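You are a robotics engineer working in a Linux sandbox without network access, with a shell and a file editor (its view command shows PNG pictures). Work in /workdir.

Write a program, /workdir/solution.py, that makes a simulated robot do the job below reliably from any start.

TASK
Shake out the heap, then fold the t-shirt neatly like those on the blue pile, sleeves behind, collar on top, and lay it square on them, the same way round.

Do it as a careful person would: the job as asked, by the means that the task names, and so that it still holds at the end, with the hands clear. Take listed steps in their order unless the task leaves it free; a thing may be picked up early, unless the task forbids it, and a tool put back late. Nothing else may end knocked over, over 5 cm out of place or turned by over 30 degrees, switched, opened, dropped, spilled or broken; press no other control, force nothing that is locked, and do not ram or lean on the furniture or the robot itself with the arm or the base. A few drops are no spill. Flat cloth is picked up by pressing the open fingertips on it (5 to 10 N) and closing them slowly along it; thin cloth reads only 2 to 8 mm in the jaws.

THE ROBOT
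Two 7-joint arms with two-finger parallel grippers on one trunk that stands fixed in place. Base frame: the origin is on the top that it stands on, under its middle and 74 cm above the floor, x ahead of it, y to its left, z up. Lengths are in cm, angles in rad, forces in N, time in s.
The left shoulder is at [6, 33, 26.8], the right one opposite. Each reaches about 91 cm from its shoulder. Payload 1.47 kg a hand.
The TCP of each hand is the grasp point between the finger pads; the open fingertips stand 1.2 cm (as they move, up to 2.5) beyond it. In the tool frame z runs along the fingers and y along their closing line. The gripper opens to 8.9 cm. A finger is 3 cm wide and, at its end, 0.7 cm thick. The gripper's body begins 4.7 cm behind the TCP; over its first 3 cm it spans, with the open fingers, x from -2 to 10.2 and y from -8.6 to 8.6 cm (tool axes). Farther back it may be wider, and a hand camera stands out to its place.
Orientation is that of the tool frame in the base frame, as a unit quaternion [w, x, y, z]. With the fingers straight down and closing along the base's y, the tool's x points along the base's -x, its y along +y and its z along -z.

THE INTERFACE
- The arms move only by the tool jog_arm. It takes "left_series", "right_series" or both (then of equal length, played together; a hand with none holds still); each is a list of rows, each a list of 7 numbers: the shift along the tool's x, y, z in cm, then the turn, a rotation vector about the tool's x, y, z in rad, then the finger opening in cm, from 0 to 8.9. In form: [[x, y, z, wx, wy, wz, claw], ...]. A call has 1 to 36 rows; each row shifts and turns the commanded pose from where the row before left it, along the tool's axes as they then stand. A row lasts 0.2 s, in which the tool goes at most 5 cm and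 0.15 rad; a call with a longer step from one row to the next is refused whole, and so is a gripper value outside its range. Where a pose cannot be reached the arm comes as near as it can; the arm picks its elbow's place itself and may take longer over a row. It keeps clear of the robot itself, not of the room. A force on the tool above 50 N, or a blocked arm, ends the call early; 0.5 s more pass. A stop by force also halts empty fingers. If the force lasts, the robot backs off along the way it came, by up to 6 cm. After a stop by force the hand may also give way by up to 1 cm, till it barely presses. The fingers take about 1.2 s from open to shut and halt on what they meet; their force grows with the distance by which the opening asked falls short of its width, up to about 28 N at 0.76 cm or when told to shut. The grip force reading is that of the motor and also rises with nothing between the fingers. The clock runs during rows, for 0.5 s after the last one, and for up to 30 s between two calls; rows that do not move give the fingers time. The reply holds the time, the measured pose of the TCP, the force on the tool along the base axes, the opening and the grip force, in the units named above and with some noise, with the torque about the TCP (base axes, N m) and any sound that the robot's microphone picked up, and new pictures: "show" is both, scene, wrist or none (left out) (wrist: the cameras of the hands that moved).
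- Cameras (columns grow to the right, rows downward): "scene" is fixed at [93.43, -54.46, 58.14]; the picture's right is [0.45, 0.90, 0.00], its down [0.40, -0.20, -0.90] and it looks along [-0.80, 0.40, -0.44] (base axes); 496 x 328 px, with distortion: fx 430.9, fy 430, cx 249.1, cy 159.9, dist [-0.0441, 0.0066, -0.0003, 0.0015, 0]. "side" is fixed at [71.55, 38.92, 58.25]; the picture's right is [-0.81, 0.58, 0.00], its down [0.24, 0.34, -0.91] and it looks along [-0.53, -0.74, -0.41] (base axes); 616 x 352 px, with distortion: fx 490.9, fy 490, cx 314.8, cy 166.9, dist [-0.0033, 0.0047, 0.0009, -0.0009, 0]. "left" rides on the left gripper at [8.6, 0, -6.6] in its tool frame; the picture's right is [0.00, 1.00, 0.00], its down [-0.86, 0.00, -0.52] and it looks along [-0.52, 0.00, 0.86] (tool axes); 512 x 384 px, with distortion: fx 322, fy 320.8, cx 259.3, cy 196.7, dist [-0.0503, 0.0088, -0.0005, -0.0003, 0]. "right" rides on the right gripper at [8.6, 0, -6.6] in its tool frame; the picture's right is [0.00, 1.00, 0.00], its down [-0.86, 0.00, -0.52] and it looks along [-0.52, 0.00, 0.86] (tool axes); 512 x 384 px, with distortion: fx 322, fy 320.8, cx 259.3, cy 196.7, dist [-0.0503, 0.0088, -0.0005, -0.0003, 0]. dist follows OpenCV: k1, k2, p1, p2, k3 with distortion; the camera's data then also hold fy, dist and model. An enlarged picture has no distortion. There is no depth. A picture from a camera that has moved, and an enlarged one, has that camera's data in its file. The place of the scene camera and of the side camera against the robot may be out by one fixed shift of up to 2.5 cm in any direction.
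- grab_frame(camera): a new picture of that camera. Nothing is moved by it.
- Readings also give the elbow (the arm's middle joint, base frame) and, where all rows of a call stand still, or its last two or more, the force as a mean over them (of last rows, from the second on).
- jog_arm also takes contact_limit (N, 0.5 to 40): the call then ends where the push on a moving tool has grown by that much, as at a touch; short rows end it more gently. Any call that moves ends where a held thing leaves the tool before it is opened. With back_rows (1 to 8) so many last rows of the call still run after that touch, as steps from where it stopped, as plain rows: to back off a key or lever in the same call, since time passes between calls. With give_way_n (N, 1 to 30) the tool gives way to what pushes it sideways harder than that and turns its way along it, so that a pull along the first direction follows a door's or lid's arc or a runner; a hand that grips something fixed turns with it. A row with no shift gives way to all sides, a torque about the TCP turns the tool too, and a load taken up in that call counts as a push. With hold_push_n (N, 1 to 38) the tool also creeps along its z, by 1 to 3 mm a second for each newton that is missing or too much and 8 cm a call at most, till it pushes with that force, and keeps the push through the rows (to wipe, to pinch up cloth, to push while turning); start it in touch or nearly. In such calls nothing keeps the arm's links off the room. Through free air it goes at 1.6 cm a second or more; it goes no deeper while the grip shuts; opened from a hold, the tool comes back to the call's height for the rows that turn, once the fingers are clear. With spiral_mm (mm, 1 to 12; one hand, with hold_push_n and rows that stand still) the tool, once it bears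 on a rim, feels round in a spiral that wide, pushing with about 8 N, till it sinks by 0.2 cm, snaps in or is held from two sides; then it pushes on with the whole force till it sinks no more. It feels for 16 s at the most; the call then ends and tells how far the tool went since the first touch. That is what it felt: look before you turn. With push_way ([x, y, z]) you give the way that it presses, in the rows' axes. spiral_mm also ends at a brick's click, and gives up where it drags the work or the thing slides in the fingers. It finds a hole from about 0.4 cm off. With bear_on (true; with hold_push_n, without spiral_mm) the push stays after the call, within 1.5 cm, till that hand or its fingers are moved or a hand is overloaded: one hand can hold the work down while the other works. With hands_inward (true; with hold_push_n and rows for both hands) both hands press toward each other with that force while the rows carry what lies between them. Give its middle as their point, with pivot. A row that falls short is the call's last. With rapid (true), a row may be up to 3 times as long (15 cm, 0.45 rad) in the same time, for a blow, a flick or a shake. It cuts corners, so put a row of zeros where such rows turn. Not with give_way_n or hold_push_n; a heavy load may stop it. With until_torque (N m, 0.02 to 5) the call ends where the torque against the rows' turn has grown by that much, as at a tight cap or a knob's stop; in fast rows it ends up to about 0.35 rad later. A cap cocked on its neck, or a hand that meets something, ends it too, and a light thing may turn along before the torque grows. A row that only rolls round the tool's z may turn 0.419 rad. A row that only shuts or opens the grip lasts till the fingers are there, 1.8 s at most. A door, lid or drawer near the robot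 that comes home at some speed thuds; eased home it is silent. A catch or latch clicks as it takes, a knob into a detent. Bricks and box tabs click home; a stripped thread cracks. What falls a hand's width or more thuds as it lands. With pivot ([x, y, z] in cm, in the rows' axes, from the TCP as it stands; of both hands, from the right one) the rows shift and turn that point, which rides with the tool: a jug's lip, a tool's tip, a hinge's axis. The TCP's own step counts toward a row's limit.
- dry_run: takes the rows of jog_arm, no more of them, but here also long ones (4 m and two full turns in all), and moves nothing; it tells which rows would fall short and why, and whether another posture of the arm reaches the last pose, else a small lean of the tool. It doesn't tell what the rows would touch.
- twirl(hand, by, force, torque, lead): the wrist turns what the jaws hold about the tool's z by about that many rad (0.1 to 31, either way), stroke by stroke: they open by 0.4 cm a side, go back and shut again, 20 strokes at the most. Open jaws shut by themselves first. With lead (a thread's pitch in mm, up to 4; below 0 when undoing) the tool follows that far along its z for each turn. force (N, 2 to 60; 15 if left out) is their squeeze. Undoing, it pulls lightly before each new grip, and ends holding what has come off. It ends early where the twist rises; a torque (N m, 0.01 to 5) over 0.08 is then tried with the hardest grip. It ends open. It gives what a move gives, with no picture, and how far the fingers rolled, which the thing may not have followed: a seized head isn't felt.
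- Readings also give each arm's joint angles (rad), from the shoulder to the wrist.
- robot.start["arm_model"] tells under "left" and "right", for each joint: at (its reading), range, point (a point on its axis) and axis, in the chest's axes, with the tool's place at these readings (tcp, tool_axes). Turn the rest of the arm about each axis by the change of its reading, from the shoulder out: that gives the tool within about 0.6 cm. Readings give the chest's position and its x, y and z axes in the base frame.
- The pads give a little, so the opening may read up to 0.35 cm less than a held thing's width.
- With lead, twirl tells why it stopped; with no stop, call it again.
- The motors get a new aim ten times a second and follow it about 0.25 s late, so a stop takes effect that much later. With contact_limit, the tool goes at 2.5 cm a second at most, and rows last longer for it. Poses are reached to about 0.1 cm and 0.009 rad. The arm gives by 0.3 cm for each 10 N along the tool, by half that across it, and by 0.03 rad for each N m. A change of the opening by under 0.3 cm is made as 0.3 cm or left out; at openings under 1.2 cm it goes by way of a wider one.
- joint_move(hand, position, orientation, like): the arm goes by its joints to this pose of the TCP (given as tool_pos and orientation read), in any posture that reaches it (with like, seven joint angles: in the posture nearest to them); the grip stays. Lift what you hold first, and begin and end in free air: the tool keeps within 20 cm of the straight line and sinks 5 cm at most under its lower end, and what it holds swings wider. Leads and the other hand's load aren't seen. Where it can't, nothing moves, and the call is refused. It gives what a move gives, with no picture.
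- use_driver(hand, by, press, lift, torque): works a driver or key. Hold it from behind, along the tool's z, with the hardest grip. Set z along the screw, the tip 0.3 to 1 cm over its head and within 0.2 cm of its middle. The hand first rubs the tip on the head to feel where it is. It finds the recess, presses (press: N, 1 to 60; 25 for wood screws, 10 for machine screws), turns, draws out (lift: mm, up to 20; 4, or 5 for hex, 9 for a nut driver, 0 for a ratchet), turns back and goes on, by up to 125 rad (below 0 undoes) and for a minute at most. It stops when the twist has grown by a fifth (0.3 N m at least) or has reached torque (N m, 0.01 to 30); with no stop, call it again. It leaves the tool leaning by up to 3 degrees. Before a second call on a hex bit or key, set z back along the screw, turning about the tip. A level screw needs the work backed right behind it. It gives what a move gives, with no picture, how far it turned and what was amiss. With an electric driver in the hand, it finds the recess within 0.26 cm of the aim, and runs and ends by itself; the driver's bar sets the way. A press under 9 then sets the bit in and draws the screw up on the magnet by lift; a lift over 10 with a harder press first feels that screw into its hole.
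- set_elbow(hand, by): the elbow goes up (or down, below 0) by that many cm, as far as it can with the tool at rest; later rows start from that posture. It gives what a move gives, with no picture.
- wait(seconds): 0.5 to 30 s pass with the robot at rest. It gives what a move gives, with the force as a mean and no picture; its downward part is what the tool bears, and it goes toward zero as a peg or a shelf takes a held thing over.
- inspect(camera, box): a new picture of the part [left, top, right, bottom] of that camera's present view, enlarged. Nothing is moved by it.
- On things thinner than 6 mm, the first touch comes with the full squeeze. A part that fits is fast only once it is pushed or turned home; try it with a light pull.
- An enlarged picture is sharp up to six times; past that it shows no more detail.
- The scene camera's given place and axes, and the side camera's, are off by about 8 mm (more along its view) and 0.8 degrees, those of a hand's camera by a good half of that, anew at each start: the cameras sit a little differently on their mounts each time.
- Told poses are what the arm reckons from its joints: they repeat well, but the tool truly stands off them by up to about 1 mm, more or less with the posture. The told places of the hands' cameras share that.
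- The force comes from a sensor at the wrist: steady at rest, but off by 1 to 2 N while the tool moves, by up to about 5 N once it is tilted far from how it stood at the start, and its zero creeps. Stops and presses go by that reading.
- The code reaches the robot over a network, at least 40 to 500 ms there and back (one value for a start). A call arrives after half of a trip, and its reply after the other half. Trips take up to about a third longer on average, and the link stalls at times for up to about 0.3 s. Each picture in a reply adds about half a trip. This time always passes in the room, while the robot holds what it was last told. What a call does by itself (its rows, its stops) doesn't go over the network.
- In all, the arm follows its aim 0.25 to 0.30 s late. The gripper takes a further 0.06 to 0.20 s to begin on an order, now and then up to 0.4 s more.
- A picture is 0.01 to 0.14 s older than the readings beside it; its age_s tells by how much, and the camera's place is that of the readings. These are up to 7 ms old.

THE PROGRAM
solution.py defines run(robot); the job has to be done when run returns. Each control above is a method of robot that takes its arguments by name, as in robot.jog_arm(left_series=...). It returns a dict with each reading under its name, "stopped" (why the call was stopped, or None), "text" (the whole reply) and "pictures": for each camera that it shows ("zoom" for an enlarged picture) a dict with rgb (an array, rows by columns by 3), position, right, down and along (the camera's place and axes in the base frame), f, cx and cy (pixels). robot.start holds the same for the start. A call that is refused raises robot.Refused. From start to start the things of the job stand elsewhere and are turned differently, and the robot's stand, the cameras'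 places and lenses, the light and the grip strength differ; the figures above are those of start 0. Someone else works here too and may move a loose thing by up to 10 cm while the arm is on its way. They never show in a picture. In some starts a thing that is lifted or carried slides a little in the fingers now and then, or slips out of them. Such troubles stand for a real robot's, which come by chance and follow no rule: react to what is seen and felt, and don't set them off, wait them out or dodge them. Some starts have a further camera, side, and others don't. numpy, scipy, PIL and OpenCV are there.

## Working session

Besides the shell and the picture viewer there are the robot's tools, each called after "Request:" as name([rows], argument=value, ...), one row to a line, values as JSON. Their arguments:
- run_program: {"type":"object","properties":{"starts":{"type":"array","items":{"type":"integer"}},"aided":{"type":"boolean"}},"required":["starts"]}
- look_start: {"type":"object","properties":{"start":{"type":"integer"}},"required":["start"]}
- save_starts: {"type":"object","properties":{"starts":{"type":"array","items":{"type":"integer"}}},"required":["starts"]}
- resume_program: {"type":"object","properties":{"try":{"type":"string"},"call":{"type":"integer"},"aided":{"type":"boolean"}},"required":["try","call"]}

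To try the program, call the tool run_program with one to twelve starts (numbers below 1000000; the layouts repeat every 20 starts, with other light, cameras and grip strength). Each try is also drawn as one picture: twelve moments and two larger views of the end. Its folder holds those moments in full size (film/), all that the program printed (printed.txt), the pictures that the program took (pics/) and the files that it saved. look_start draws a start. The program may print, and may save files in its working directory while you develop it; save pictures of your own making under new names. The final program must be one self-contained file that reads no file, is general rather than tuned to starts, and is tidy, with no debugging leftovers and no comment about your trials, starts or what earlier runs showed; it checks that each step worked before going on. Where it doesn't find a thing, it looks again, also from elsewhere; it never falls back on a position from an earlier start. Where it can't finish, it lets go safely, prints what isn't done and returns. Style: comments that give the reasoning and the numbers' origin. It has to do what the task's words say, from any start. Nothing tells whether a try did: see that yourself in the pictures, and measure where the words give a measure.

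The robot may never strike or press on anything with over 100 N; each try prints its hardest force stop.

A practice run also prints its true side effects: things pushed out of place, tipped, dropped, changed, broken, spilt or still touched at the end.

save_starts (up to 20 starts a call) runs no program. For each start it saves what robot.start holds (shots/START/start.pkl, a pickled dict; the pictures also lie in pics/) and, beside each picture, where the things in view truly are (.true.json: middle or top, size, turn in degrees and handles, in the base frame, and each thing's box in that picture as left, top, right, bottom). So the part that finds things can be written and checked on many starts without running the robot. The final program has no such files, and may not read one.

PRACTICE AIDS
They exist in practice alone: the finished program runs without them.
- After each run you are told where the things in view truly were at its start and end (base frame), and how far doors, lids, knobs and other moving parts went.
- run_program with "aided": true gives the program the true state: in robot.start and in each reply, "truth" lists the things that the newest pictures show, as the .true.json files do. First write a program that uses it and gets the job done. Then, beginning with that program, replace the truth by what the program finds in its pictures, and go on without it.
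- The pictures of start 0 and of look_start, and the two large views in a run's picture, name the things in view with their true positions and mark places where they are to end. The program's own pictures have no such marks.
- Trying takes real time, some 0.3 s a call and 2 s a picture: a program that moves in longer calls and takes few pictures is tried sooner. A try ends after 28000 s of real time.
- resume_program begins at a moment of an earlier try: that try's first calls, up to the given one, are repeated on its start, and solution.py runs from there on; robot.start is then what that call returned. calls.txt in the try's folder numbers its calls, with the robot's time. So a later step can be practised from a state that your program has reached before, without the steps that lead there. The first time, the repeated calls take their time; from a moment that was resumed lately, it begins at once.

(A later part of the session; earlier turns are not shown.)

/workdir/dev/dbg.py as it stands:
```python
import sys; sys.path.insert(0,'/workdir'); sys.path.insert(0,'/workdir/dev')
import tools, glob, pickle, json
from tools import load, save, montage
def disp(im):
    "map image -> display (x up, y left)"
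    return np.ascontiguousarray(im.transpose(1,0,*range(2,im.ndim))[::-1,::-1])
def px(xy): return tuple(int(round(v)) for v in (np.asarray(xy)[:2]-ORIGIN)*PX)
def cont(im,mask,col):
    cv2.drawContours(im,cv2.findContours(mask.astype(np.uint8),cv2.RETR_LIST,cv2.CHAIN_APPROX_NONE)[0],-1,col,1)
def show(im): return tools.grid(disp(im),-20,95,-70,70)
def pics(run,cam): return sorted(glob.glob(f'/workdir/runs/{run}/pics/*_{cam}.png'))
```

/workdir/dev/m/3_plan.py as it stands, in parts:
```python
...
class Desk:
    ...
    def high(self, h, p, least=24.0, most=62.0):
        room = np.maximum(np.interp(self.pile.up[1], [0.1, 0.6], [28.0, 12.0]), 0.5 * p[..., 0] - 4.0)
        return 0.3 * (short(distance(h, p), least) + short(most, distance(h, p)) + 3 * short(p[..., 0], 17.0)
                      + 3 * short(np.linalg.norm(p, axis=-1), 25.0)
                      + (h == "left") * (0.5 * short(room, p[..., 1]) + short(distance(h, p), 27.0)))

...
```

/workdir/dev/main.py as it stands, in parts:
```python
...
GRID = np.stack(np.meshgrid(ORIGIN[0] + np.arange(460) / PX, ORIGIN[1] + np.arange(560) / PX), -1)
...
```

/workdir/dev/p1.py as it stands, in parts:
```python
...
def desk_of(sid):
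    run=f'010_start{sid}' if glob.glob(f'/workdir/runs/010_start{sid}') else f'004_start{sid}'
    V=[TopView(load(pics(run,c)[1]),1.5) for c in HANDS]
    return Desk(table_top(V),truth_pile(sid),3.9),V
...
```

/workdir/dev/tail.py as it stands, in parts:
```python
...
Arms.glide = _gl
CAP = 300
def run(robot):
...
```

```bash
cd /workdir/dev; sed -i 's/3 \* short(np.linalg.norm(p, axis=-1), 25.0)/3 * short(np.linalg.norm(p, axis=-1), 26.0)/' m/3_plan.py; sed -i 's/^CAP = 300/CAP = 330/' tail.py; ./mk tail.py; cp -r m m_021
```

```text
(no output)
```

Request:
run_program(starts=[2,9,12,0,5,19], aided=true)

```text
start 2: the program ran to its end; ended at 331 s after 107 calls; force stops 0; side effects: cook tee is still touched; picture: runs/021_start2/film.png
truly, at the start (base frame, cm): blue t-shirt middle [47.7, -9.5, 4.4], its own corners (two of the hem, then the upper outer ends) [[57.1, -8.4, 0.5], [46.7, -11.5, 0.2], [55.4, 3.5, 1.2], [54.7, -15.4, 0.1]], the middle of its top edge [36.5, -6.6, 0.4], 12% lying open; folded blue t-shirt middle [35.0, 27.3, 2.9], turned 88.0 degrees; folded blue t-shirt middle [33.3, 27.2, 0.9], turned 86.0 degrees
truly, at the end (base frame, cm): blue t-shirt middle [46.4, -6.0, 3.4], its own corners (two of the hem, then the upper outer ends) [[64.0, -19.5, 2.0], [41.2, -17.1, 0.2], [57.2, 17.5, 14.8], [23.1, -22.6, 0.1]], the middle of its top edge [35.7, 11.3, 0.2], 41% lying open; folded blue t-shirt middle [35.0, 27.3, 2.9], turned 88.0 degrees; folded blue t-shirt middle [33.3, 27.2, 0.9], turned 86.0 degrees

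start 9: the program ran to its end; ended at 305 s after 114 calls; force stops 0; side effects: cook tee is still touched; picture: runs/021_start9/film.png
truly, at the start (base frame, cm): blue t-shirt middle [34.1, -31.6, 4.4], its own corners (two of the hem, then the upper outer ends) [[42.2, -36.5, 0.5], [32.1, -32.5, 0.2], [48.2, -26.1, 1.2], [36.0, -40.5, 0.1]], the middle of its top edge [27.1, -22.3, 0.4], 12% lying open; folded blue t-shirt middle [55.9, -2.3, 2.9], turned 47.0 degrees; folded blue t-shirt middle [54.3, -1.6, 0.9], turned 45.0 degrees
truly, at the end (base frame, cm): blue t-shirt middle [22.2, 16.3, 9.3], its own corners (two of the hem, then the upper outer ends) [[32.6, 14.9, 0.6], [28.8, 17.0, 2.8], [15.3, 8.9, 2.2], [24.0, 9.7, 0.1]], the middle of its top edge [17.5, 10.1, 1.6], 11% lying open

start 12: the program ran to its end; ended at 335 s after 117 calls; force stops 0; side effects: cook tee is still touched; picture: runs/021_start12/film.png
truly, at the start (base frame, cm): blue t-shirt middle [46.7, -12.5, 4.4], its own corners (two of the hem, then the upper outer ends) [[56.1, -12.7, 0.5], [45.4, -14.3, 0.2], [56.0, -0.6, 1.2], [52.9, -19.2, 0.1]], the middle of its top edge [36.0, -8.2, 0.4], 12% lying open; folded blue t-shirt middle [45.0, 27.0, 2.9], turned 87.0 degrees; folded blue t-shirt middle [43.4, 27.1, 0.9], turned 84.0 degrees
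truly, at the end (base frame, cm): blue t-shirt middle [33.6, -10.2, 64.7], its own corners (two of the hem, then the upper outer ends) [[42.1, -5.9, 48.0], [38.1, -19.6, 55.5], [25.4, -11.3, 55.6], [38.6, -2.2, 45.0]], the middle of its top edge [37.4, -12.3, 55.3], 9% lying open

start 0: the program ran to its end; ended at 279 s after 83 calls; force stops 0; side effects: none; picture: runs/021_start0/film.png
truly, at the start (base frame, cm): blue t-shirt middle [33.0, -25.4, 4.4], its own corners (two of the hem, then the upper outer ends) [[40.4, -31.2, 0.5], [30.9, -26.1, 0.2], [47.7, -21.5, 1.2], [33.9, -34.5, 0.1]], the middle of its top edge [27.1, -15.4, 0.4], 12% lying open; folded blue t-shirt middle [56.6, 3.1, 2.9], turned 46.0 degrees; folded blue t-shirt middle [55.0, 3.9, 0.9], turned 44.0 degrees
truly, at the end (base frame, cm): blue t-shirt middle [56.1, 0.7, 4.8], its own corners (two of the hem, then the upper outer ends) [[66.4, -8.2, 6.4], [68.9, -14.7, 0.1], [37.7, -1.2, 2.6], [38.9, 7.0, 6.3]], the middle of its top edge [54.8, 12.8, 5.5], 31% lying open; folded blue t-shirt middle [56.6, 3.1, 2.9], turned 46.0 degrees; folded blue t-shirt middle [55.0, 3.9, 0.9], turned 44.0 degrees

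start 5: the program ran to its end; ended at 290 s after 86 calls; force stops 0; side effects: none; picture: runs/021_start5/film.png
truly, at the start (base frame, cm): blue t-shirt middle [51.7, -10.5, 4.4], its own corners (two of the hem, then the upper outer ends) [[61.1, -9.5, 0.4], [50.6, -12.4, 0.2], [59.5, 2.5, 1.2], [58.6, -16.3, 0.1]], the middle of its top edge [40.5, -7.4, 0.4], 12% lying open; folded blue t-shirt middle [36.1, 28.3, 2.9], turned 94.0 degrees; folded blue t-shirt middle [34.6, 27.4, 0.9], turned 91.0 degrees
truly, at the end (base frame, cm): blue t-shirt middle [40.8, 27.0, 5.2], its own corners (two of the hem, then the upper outer ends) [[66.1, 27.3, 0.6], [59.1, 26.8, 0.2], [32.9, 13.6, 1.6], [28.8, 25.9, 7.4]], the middle of its top edge [27.8, 32.3, 4.6], 30% lying open; folded blue t-shirt middle [36.1, 28.3, 2.9], turned 94.0 degrees; folded blue t-shirt middle [34.6, 27.4, 0.9], turned 91.0 degrees

start 19: the program ran to its end; ended at 273 s after 86 calls; force stops 0; side effects: none; picture: runs/021_start19/film.png
truly, at the start (base frame, cm): blue t-shirt middle [36.5, -9.2, 4.4], its own corners (two of the hem, then the upper outer ends) [[45.7, -7.3, 0.5], [35.6, -11.2, 0.2], [43.1, 4.5, 1.2], [43.9, -14.4, 0.1]], the middle of its top edge [25.1, -7.1, 0.4], 12% lying open; folded blue t-shirt middle [42.2, 28.8, 2.9], turned 91.0 degrees; folded blue t-shirt middle [40.5, 28.3, 0.9], turned 89.0 degrees
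truly, at the end (base frame, cm): blue t-shirt middle [44.0, 30.2, 5.0], its own corners (two of the hem, then the upper outer ends) [[60.2, 24.8, -13.3], [58.3, 29.4, 4.6], [34.5, 28.1, 4.0], [37.2, 34.8, 4.6]], the middle of its top edge [31.6, 36.1, 5.9], 31% lying open; folded blue t-shirt middle [42.2, 28.8, 2.9], turned 91.0 degrees; folded blue t-shirt middle [40.5, 28.3, 0.9], turned 89.0 degrees
```

```bash
cd /workdir; ./lg 021 2 9 12 0 5 19 | sed -E 's/\| l \[[^;]*;/;/g'; python3 tl.py 021 2 9 12 0 5 19; cd dev; python3 sn.py 5 384 021 0:150-290 5:150-300 19:150-290
```

```text
== 2
18 pile [34.4 27.2] 88.0 3.95 0.42;24 untwist left;28 heap tip left [53.8 5.2] [53. 3.5];61 corner right [32. -13.] [35. -8.] [35.8 -5.8];84 span 67.8;91 glided;102 corner right [31.8 -26.1] [33.8 -19. ] [36. -18.8];125 span 52.1;132 glided;143 corner right [30. -5.] [21. 3.] [23.2 2.8];169 span 50.9;175 glided;186 corner right [30. -5.] [24.8 11.2] [26.2 9.8];207 span 45.7;210 - take_hem;214 glided;227 edge [28. -13.] 184 [35.9 -14. ] 179 46.5 3.8;227 Starting again: the edge does not lie straight and as long as the t-shirt is wide ;243 heap tip left [47. 11.] [46.5 9. ];276 corner right [32. -13.] [33.2 -9.5] [33.2 -7.2];300 span 68.7;307 glided;318 corner right [31.8 -26.1] [22.2 -23. ] [24.2 -22. ];331 CRASH cap ;
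== 9
18 pile [55.1 -2.8] 47.8 3.95 0.37;24 heap tip left [47.5 -23.8] [45.8 -24.8];56 corner right [31.2 -19. ] [31.2 -13. ] [30.5 -11. ];79 span 64.0;86 glided;97 corner right [33.2 -26.9] [36.8 -15.2] [39. -15.];121 span 46.0;128 glided;139 corner right [27.6 -14.2] [23.5 -3. ] [25.5 -4. ];160 span 45.6;163 - take_hem;167 glided;180 edge [29. -10.] 180 [35.8 -23.1] 181 33.3 4.2;180 Starting again: the edge does not lie straight and as long as the t-shirt is wide ;196 heap tip left [35.5 -6. ] [36.5 -9.5];240 Starting again: the lowest corner is not in view ;270 Starting again: the lowest corner is not in view ;302 Starting again: the lowest corner is not in view ;
== 12
19 pile [44.5 27. ] 86.5 3.85 0.41;25 heap tip left [54.8 1.2] [53.5 -0.2];63 corner right [32. -13.] [36.8 -7.2] [36.8 -5. ];90 span 59.8;96 glided;109 corner right [32. -26.] [30.2 -24.8] [32.2 -24. ];131 span 57.9;137 glided;150 corner right [29. -3.] [25.5 1.5] [27.5 0.8];172 span 47.1;175 - take_hem;179 glided;192 edge [29. -13.] 180 [33.2 -16.9] 178 47.3 1.5;204 - crease;212 glided;223 - cross_fold;228 pile again [44.2 26.8] 86.1 0.6;232 crossed [23.4 5. ] 183.3 186.5 1.02 fold 34.6 (0.0034240721724927425,array([3.5 ,-1.75]));232 Starting again: the cross fold is not neat ;236 untwist right;248 heap tip left [57.5 10.2] [55.2 8.8];292 Starting again: the lowest corner is not in view ;324 Starting again: the lowest corner is not in view ;334 CRASH cap ;
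== 0
19 pile [56.3 2.9] 45.2 3.86 0.71;24 heap tip left [47.5 -20. ] [45.5 -20.5];61 corner right [32.1 -16. ] [44.2 -10.5] [42.8 -9. ];88 span 67.8;95 glided;106 corner right [32.4 -27.7] [30. -35.8] [31.2 -34. ];134 span 68.2;141 glided;153 edge [26. -15.] 188 [25.6 -13.1] 188 46.2 1.1;178 span 44.6;181 - take_hem;186 glided;199 edge [26. -10.] 188 [32.6 -7.8] 186 45.7 1.7;211 - crease;220 glided;232 - cross_fold;238 pile again [55.4 3.4] 45.3 0.61;240 crossed [21.2 -6.5] 150.8 150.0 0.78 fold 28.5 (-0.001292831846512854,array([2.25,2.75]));270 - lay_on_pile;278 final (-0.0025329471100121737,array([2. ,-3.5]));278 - check True;
== 5
19 pile [36. 27.7] 93.4 3.9 0.35;25 untwist left;28 heap tip left [57.8 3.5] [56.8 1.8];62 corner right [32. -13.] [38.2 -7. ] [38.5 -4.8];89 span 76.2;96 glided;109 corner right [33.8 -26.1] [27.5 -23. ] [29.5 -22. ];134 span 64.5;141 glided;152 edge [32. -14.] 180 [34.4 -16.5] 182 46.0 1.1;183 span 44.7;186 - take_hem;190 glided;205 edge [29. -14.] 180 [35.8 -12.5] 179 47.5 1.6;218 - crease;227 glided;239 - cross_fold;245 pile again [36.3 27.6] 93.1 0.57;248 crossed [24.9 -5.2] 189.8 189.6 0.56 fold 27.3 (-0.001423907233402133,array([3.25,-3.25]));281 - lay_on_pile;288 final (0.009173593483865261,array([4. ,2.25]));288 - check True;
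== 19
18 pile [41.2 29. ] 90.9 3.91 0.47;24 heap tip left [40.8 6. ] [40. 4.];59 corner right [32. -13.] [44. -7.2] [43.2 -5.2];86 span 65.7;93 glided;104 corner right [30.8 -24.1] [26.5 -31.2] [28.2 -30. ];128 span 66.8;134 glided;146 untwist right;150 untwist left;153 edge [30. -14.] 180 [30.2 -12.1] 179 46.3 1.3;173 span 44.3;176 - take_hem;180 glided;194 edge [27. -14.] 184 [35.2 -12.9] 183 48.8 2.2;206 - crease;213 glided;225 - cross_fold;230 pile again [40.9 28.7] 91.0 0.59;233 crossed [23.8 6.8] 170.7 171.7 0.55 fold 27.9 (0.002342796418815851,array([3.5,3. ]));266 - lay_on_pile;273 final (-0.002199840499088168,array([-4. ,-3.75]));273 - check True;
== 2
62[l=S0/3] r->H0/1 67.8; 102[l=S0/3] r->H1/1 52.1; 143[l=S0/3] r->S1/12 50.9; 187[l=S0/3] r->H1/5 45.7; TAKE_HEM FAIL(the edge does not lie st)
 277[l=S0/3] r->H0/1 68.7; 318[l=S0/3] r->S1/2
== 9
56[l=S0/3] r->H0/2 64.0; 98[l=S0/3] r->N/9 46.0; 139[l=S0/3] r->H1/3 45.6; TAKE_HEM FAIL(the edge does not lie st)
 233[l=S0/32] 235[l=N/32] 239[l=H1/30] 241[l=H1/30] FAIL(the lowest corner is not)
 264[l=S0/33] 265[l=S0/33] 268[l=H1/31] 271[l=H1/31] FAIL(the lowest corner is not)
 295[l=S0/33] 296[l=S0/33] 301[l=H1/30] 302[l=H1/30] FAIL(the lowest corner is not)

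== 12
63[l=S0/3] r->H0/1 59.8; 109[l=S0/3] r->H1/10 57.9; 150[l=S0/3] r->N/18 47.1; TAKE_HEM FAIL(the cross fold is not ne)
 286[l=N/35] 288[l=N/35] 291[l=N/28] 293[l=N/28] FAIL(the lowest corner is not)
 318[l=N/35] 319[l=N/35] 323[l=N/28] 324[l=N/28] FAIL(the lowest corner is not)

== 0
61[l=S0/3] r->H0/11 67.8; 107[l=S0/2] r->S1/3 68.2; 44.6; TAKE_HEM
== 5
63[l=S0/4] r->H0/0 76.2; 110[l=S0/3] r->S1/3 64.5; 44.7; TAKE_HEM
== 19
59[l=S0/4] r->H0/7 65.7; 105[l=S0/4] r->S1/2 66.8; 44.3; TAKE_HEM
```

View /workdir/v/o.jpg

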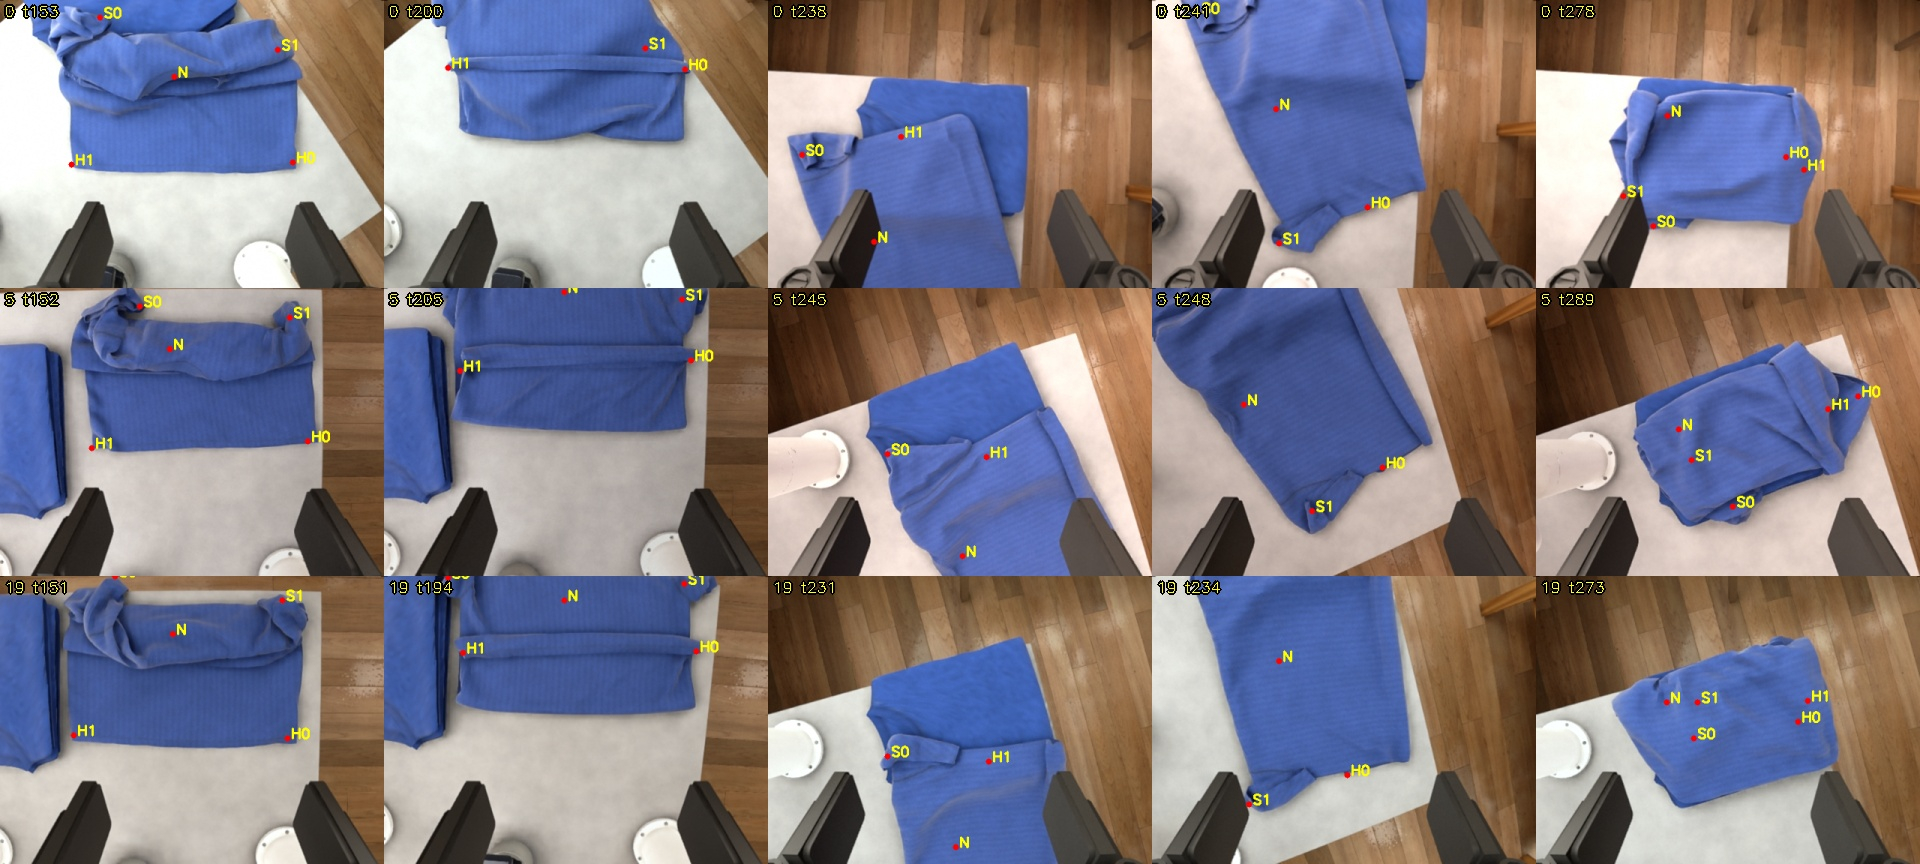

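```bash
cd /workdir; for s in 0 5 19 12 2; do T=1 P=1 W=260 ./lg 021 $s | awk '$1>=150' | grep -E "^[0-9]+ (T|glided|edge|span|crossed)" | sed -E 's/ q3.*//' | head -11; done; cd dev; python3 - <<'E'
exec(open('/workdir/dev/p1.py').read().split("if __name__")[0])
for s in (0,5,19,12,2):
    d,_=desk_of(s); print(s,[ (y,GRID[d.table&(np.abs(GRID[...,1]-y)<.2)][:,0].max()) for y in (-30,-13,5)])
E
```

```text
153 T r [[29.8,-35.4,0.2],[22.9,10.8,0.2],[50.1,3.8,9.5],[55.4,-31.4,-10.2]] [43.4,-8.8,2.8] 0.4 11.1 | l [52,22,36] o8.88 r [31,-14,40] o8.88
153 edge [26. -15.] 188 [25.6 -13.1] 188 46.2 1.1 | l [52,22,36] o8.88 r [31,-14,40] o8.88
178 span 44.6 | l [30,-4,68] o0.35 r [30,-48,68] o0.45
186 glided | l [61,17,69] o0.40 r [67,-26,69] o0.45
199 T r [[48.4,-28.3,1.5],[41.4,16.7,5.5],[59.5,20.9,3.3],[57.9,-23.5,-15.3]] [67.0,-1.5,4.1] 0.51 7.9 | l [52,22,36] o8.88 r [28,-10,40] o8.88
199 edge [26. -10.] 188 [32.6 -7.8] 186 45.7 1.7 | l [52,22,36] o8.88 r [28,-10,40] o8.88
220 glided | l [29,19,41] o0.35 r [10,-19,41] o0.40
238 T l [[32.2,-31.0,0.1],[52.1,9.9,4.1],[34.8,20.8,1.9],[13.7,-22.5,1.1]] [32.7,-2.1,0.5] 0.53 6.4 | l [55,-1,42] o8.88 r [36,-53,42] o8.88
240 T l [[32.2,-31.0,0.1],[52.1,9.9,4.1],[34.8,20.8,1.9],[13.7,-22.5,1.1]] [32.7,-2.1,0.5] 0.53 6.4 | l [32,-15,42] o8.88 r [36,-53,42] o8.88
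240 crossed [21.2 -6.5] 150.8 150.0 0.78 fold 28.5 (-0.001292831846512854,array([2.25,2.75])) | l [32,-15,42] o8.88 r [36,-53,42] o8.88
278 T l [[66.4,-8.2,6.4],[68.9,-14.7,0.1],[37.7,-1.2,2.6],[38.9,7.0,6.3]] [54.8,12.8,5.5] 0.31 10.7 | l [55,-1,42] o8.88 r [36,-53,42] o8.88
152 T r [[34.8,-37.5,0.6],[33.5,7.0,1.0],[62.5,-2.9,1.3],[60.3,-33.6,1.3]] [53.6,-9.1,1.4] 0.38 7.1 | l [52,22,36] o8.89 r [32,-14,40] o8.89
152 edge [32. -14.] 180 [34.4 -16.5] 182 46.0 1.1 | l [52,22,36] o8.89 r [32,-14,40] o8.89
183 span 44.7 | l [30,2,68] o0.39 r [30,-42,68] o0.43
190 glided | l [67,8,69] o0.39 r [67,-36,69] o0.43
205 T r [[48.1,-36.5,2.1],[45.8,8.9,3.3],[65.3,16.4,2.3],[61.1,-35.4,0.1]] [68.6,-10.4,-11.8] 0.5 4.5 | l [52,22,36] o8.89 r [31,-14,40] o8.89
205 edge [29. -14.] 180 [35.8 -12.5] 179 47.5 1.6 | l [52,22,36] o8.89 r [31,-14,40] o8.89
227 glided | l [17,17,41] o0.66 r [25,-25,41] o0.55
245 T l [[51.1,-20.8,0.2],[40.2,22.2,4.1],[21.6,28.9,4.3],[33.2,-22.7,2.8]] [28.8,2.7,0.2] 0.54 7.4 | l [36,24,42] o8.89 r [36,-53,42] o8.89
248 T l [[51.1,-20.8,0.2],[40.2,22.2,4.1],[21.6,28.9,4.3],[33.2,-22.7,2.8]] [28.8,2.7,0.2] 0.54 7.4 | l [39,-8,42] o8.89 r [36,-53,42] o8.89
248 crossed [24.9 -5.2] 189.8 189.6 0.56 fold 27.3 (-0.001423907233402133,array([3.25,-3.25])) | l [39,-8,42] o8.89 r [36,-53,42] o8.89
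288 T l [[66.1,27.3,0.6],[59.1,26.8,0.2],[32.9,13.6,1.6],[28.8,25.9,7.4]] [27.8,32.3,4.6] 0.3 9.5 | l [36,24,42] o8.89 r [36,-53,42] o8.89
150 T r [[30.6,-33.5,0.2],[31.4,11.3,0.2],[65.0,2.6,-1.2],[57.5,-30.9,3.9]] [51.9,-9.8,1.3] 0.42 8.6 | l [52,22,36] o8.88 r [32,-14,40] o8.88
153 edge [30. -14.] 180 [30.2 -12.1] 179 46.3 1.3 | l [52,22,36] o8.88 r [32,-14,40] o8.88
173 span 44.3 | l [30,2,68] o0.39 r [30,-42,68] o0.45
180 glided | l [63,10,69] o0.39 r [66,-33,69] o0.39
194 T r [[47.2,-36.0,1.5],[43.8,10.4,1.5],[59.0,14.7,0.2],[60.9,-33.1,0.1]] [63.2,-7.5,-18.0] 0.44 4.6 | l [52,22,36] o8.88 r [31,-14,40] o8.88
194 edge [27. -14.] 184 [35.2 -12.9] 183 48.8 2.2 | l [52,22,36] o8.88 r [31,-14,40] o8.88
213 glided | l [22,23,41] o0.45 r [16,-20,41] o0.39
230 T l [[39.9,-24.7,0.2],[45.4,20.2,4.1],[27.1,26.5,6.9],[18.8,-22.5,2.6]] [33.9,3.1,0.2] 0.52 8.7 | l [41,25,42] o8.88 r [36,-53,42] o8.88
233 T l [[39.9,-24.7,0.2],[45.4,20.2,4.1],[27.1,26.5,6.9],[18.8,-22.5,2.6]] [33.9,3.1,0.2] 0.52 8.7 | l [36,-9,42] o8.88 r [36,-53,42] o8.88
233 crossed [23.8 6.8] 170.7 171.7 0.55 fold 27.9 (0.002342796418815851,array([3.5,3. ])) | l [36,-9,42] o8.88 r [36,-53,42] o8.88
273 T l [[60.2,24.8,-13.3],[58.3,29.4,4.6],[34.5,28.1,4.0],[37.2,34.8,4.6]] [31.6,36.1,5.9] 0.31 9.6 | l [41,25,42] o8.88 r [36,-53,42] o8.88
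150 T r [[48.8,-39.5,0.5],[50.4,-21.0,2.2],[52.0,20.9,24.0],[27.6,-17.8,0.1]] [41.4,9.5,0.2] 0.38 26.2 | l [52,22,27] o0.28 r [27,-6,36] o8.88
172 span 47.1 | l [31,5,68] o0.28 r [31,-42,68] o0.36
179 glided | l [67,10,69] o0.28 r [67,-36,69] o0.32
192 T r [[69.2,-32.0,-1.0],[56.6,9.5,1.1],[49.8,10.2,1.3],[35.1,-39.3,0.1]] [42.9,-22.4,1.0] 0.44 5.3 | l [52,22,36] o8.88 r [31,-13,40] o8.84
192 edge [29. -13.] 180 [33.2 -16.9] 178 47.3 1.5 | l [52,22,36] o8.88 r [31,-13,40] o8.84
212 glided | l [23,26,41] o0.48 r [17,-18,41] o0.76
228 T l [[30.0,-1.3,0.2],[40.6,30.9,4.2],[38.2,28.0,4.5],[52.6,-26.4,0.7]] [32.0,-2.8,0.2] 0.43 7.2 | l [44,23,42] o8.88 r [36,-53,42] o8.88
232 T l [[30.0,-1.3,0.2],[40.6,30.9,4.2],[38.2,28.0,4.5],[52.6,-26.4,0.7]] [32.0,-2.8,0.2] 0.43 7.2 | l [37,-7,42] o8.88 r [36,-53,42] o8.88
232 crossed [23.4 5. ] 183.3 186.5 1.02 fold 34.6 (0.0034240721724927425,array([3.5 ,-1.75])) | l [37,-7,42] o8.88 r [36,-53,42] o8.88
244 T l [[30.0,-1.3,0.2],[40.6,30.9,4.2],[38.2,28.0,4.5],[52.6,-26.4,0.7]] [32.0,-2.8,0.2] 0.43 7.2 | l [43,8,52] o8.88 r [40,-30,56] o8.88
244 T r [[30.0,-1.3,0.2],[40.6,30.9,4.2],[38.2,28.0,4.5],[52.6,-26.4,0.7]] [32.0,-2.8,0.2] 0.43 7.2 | l [43,8,52] o8.88 r [40,-30,56] o8.88
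169 span 50.9 | l [31,7,68] o0.29 r [31,-44,68] o0.17
175 glided | l [23,8,72] o0.29 r [23,-42,72] o0.17
186 T r [[35.5,-23.9,0.1],[29.2,11.7,0.3],[53.1,19.2,24.2],[54.2,-26.6,0.1]] [48.3,-4.3,3.6] 0.38 26.0 | l [53,20,27] o0.29 r [27,-8,36] o8.87
207 span 45.7 | l [31,4,68] o0.23 r [31,-42,68] o0.49
214 glided | l [64,12,69] o0.23 r [68,-33,69] o0.49
227 T r [[44.1,-35.5,0.2],[48.5,-31.7,3.4],[45.2,9.0,1.9],[64.1,1.3,-7.6]] [39.8,-1.0,0.7] 0.34 6.8 | l [52,22,36] o8.84 r [30,-13,40] o8.87
227 edge [28. -13.] 184 [35.9 -14. ] 179 46.5 3.8 | l [52,22,36] o8.84 r [30,-13,40] o8.87
239 T l [[44.1,-35.5,0.2],[48.5,-31.7,3.4],[45.2,9.0,1.9],[64.1,1.3,-7.6]] [39.8,-1.0,0.7] 0.34 6.8 | l [43,8,52] o8.87 r [40,-30,56] o8.87
239 T r [[44.1,-35.5,0.2],[48.5,-31.7,3.4],[45.2,9.0,1.9],[64.1,1.3,-7.6]] [39.8,-1.0,0.7] 0.34 6.8 | l [43,8,52] o8.87 r [40,-30,56] o8.87
243 T l [[44.1,-35.5,0.2],[48.5,-31.7,3.4],[45.2,9.0,1.9],[64.1,1.3,-7.6]] [39.8,-1.0,0.7] 0.34 6.8 | l [44,-1,42] o8.87 r [36,-53,42] o8.87
276 T r [[33.0,-9.9,0.2],[28.1,8.7,4.7],[31.0,16.9,49.3],[38.7,6.7,0.1]] [36.0,12.7,16.9] 0.14 51.9 | l [32,16,52] o0.41 r [31,-14,36] o8.87
0 [(-30, np.float64(50.0)), (-13, np.float64(66.75)), (5, np.float64(75.0))]
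5 [(-30, np.float64(66.5)), (-13, np.float64(66.5)), (5, np.float64(66.75))]
19 [(-30, np.float64(61.0)), (-13, np.float64(61.0)), (5, np.float64(61.0))]
12 [(-30, np.float64(66.75)), (-13, np.float64(66.75)), (5, np.float64(66.5))]
2 [(-30, np.float64(61.75)), (-13, np.float64(62.0)), (5, np.float64(61.75))]
```

View /workdir/runs/021_start19/film.png

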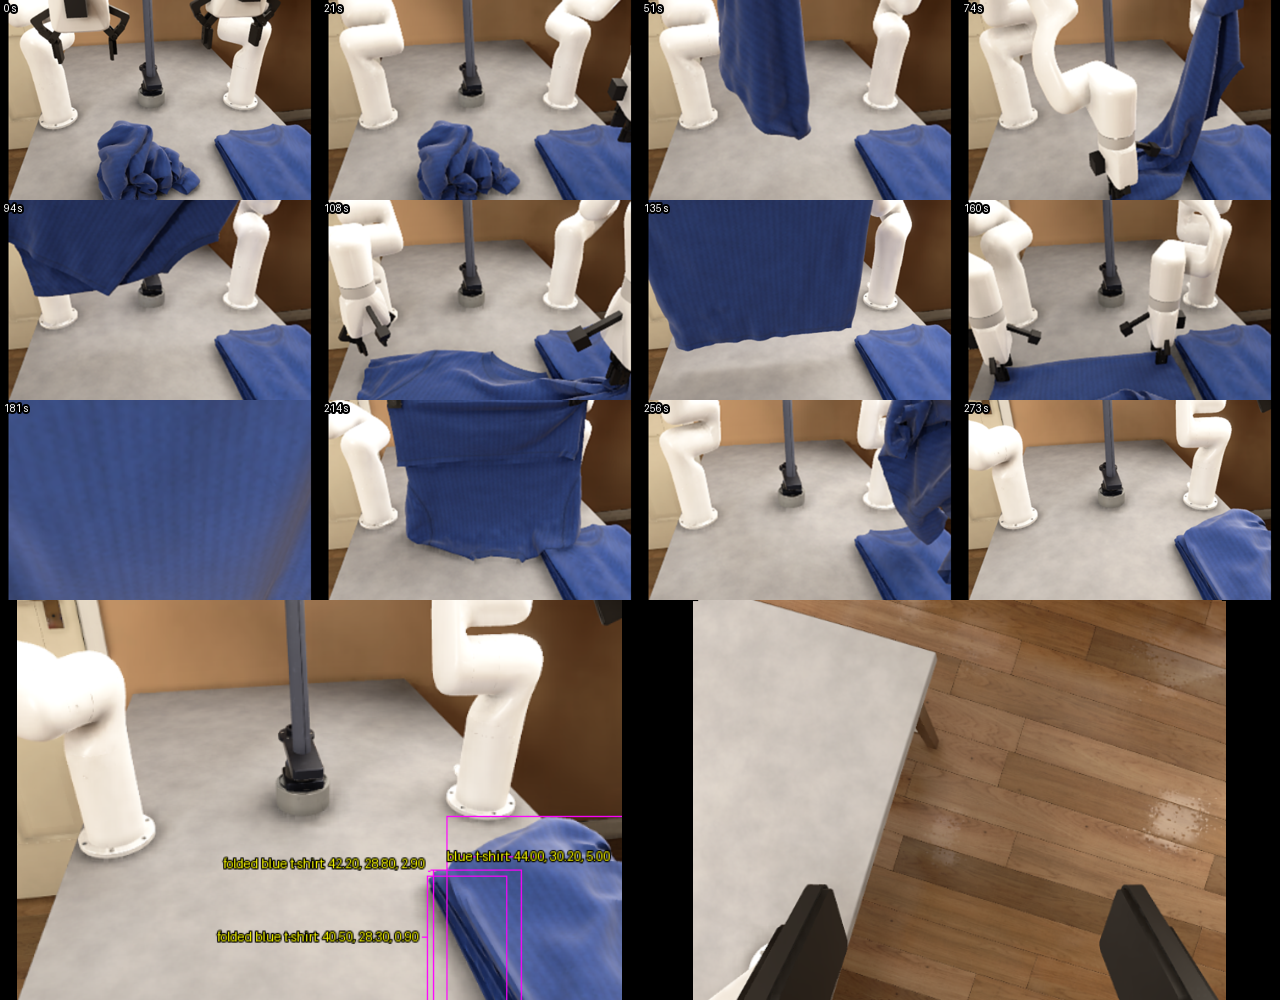

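```bash
cd /workdir/dev; python3 sn.py 6 320 021 2:60-190,275-320 9:55-140 12:60-151 0:60-108 5:60-111 19:58-106; cp ../v/o.jpg ../v/a.jpg; python3 - <<'E'
exec(open('/workdir/dev/p1.py').read().split("if __name__")[0])
for s in range(20):
    d,_=desk_of(s); print(s,[ float(GRID[d.table&(np.abs(GRID[...,1]-y)<.2)][:,0].max()) for y in (-30,-13,5)], float(GRID[d.table&(np.abs(GRID[...,0]-45)<.2)][:,1].min()), np.round(d.pile(0,49)), round(np.degrees(d.pile.collar)))
E
```

```text
0 [50.0, 66.75, 75.0] -35.0 [57.  3.] 136
1 [61.75, 62.0, 62.0] -39.25 [43. 27.] 179
2 [61.75, 62.0, 61.75] -39.5 [35. 27.] 178Traceback (most recent call last):
  File "<stdin>", line 3, in <module>
  File "<string>", line 8, in desk_of
IndexError: list index out of range
```

View /workdir/v/a.jpg

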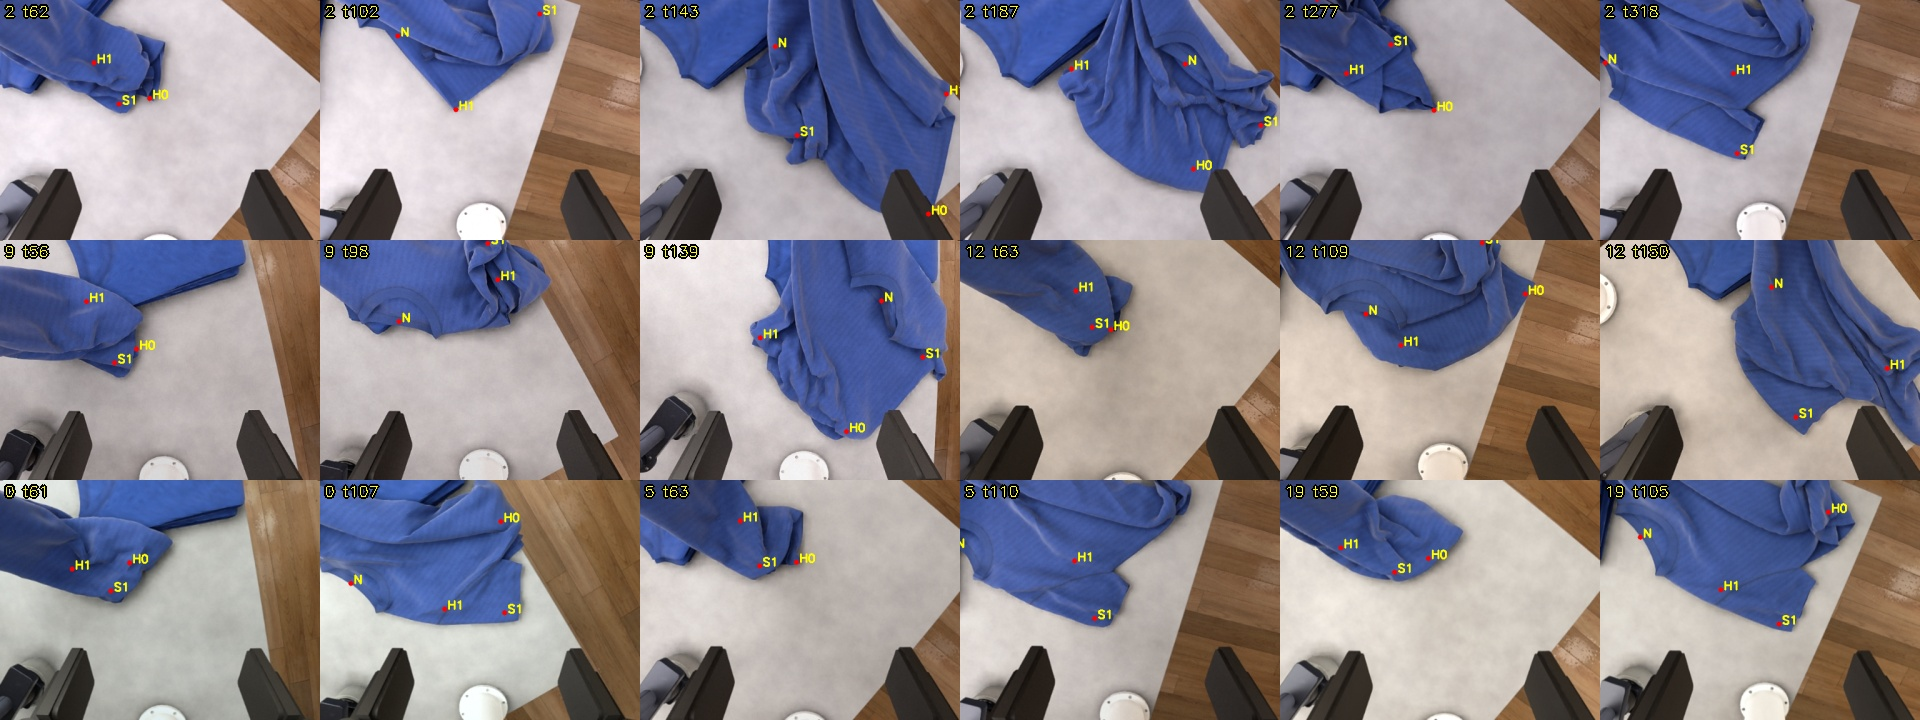

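```bash
cd /workdir/dev; python3 sn.py 6 320 020 2:52,122,188 12:53,103 0:51,102 5:57,110 19:51,95 9:55; ls ../runs | grep -E "^(004|010)" | tr '\n' ' '; ls old; python3 - <<'E'
exec(open('/workdir/dev/p1.py').read().split("if __name__")[0])
for s in range(20):
    try: d,_=desk_of(s)
    except Exception as e: print(s,'-'); continue
    print(s,[ float(GRID[d.table&(np.abs(GRID[...,1]-y)<.2)][:,0].max()) for y in (-30,-13,5)], float(GRID[d.table&(np.abs(GRID[...,0]-45)<.2)][:,1].min()), np.round(d.pile(0,49)), round(np.degrees(d.pile.collar)))
E
```

```text
004_start0 004_start1 004_start12 004_start14 004_start15 004_start17 004_start19 004_start2 004_start4 004_start5 004_start8 004_start9 010_start0 010_start1 010_start12 010_start14 010_start15 010_start17 010_start19 010_start2 010_start5 010_start6 010_start8 010_start9 acts.py
base.py
see.py
0 [50.0, 66.75, 75.0] -35.0 [57.  3.] 136
1 [61.75, 62.0, 62.0] -39.25 [43. 27.] 179
2 [61.75, 62.0, 61.75] -39.5 [35. 27.] 178
3 -
4 [50.25, 67.25, 77.0] -35.25 [55.  6.] 138
5 [66.5, 66.5, 66.75] -40.75 [36. 28.] 184
6 [61.75, 61.75, 61.75] -39.75 [42. 28.] 180
7 -
8 [57.5, 57.5, 57.25] -39.5 [35. 28.] 180
9 [56.75, 73.5, 69.0] -42.0 [56. -2.] 137
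10 -
11 -
12 [66.75, 66.75, 66.5] -39.75 [45. 27.] 177
13 -
14 [63.5, 80.0, 77.25] -48.5 [59.  1.] 140
15 [61.25, 61.5, 61.75] -40.0 [40. 27.] 176
16 -
17 [51.5, 68.5, 70.5] -36.5 [53.  1.] 139
18 -
19 [61.0, 61.0, 61.0] -40.25 [42. 29.] 181
```

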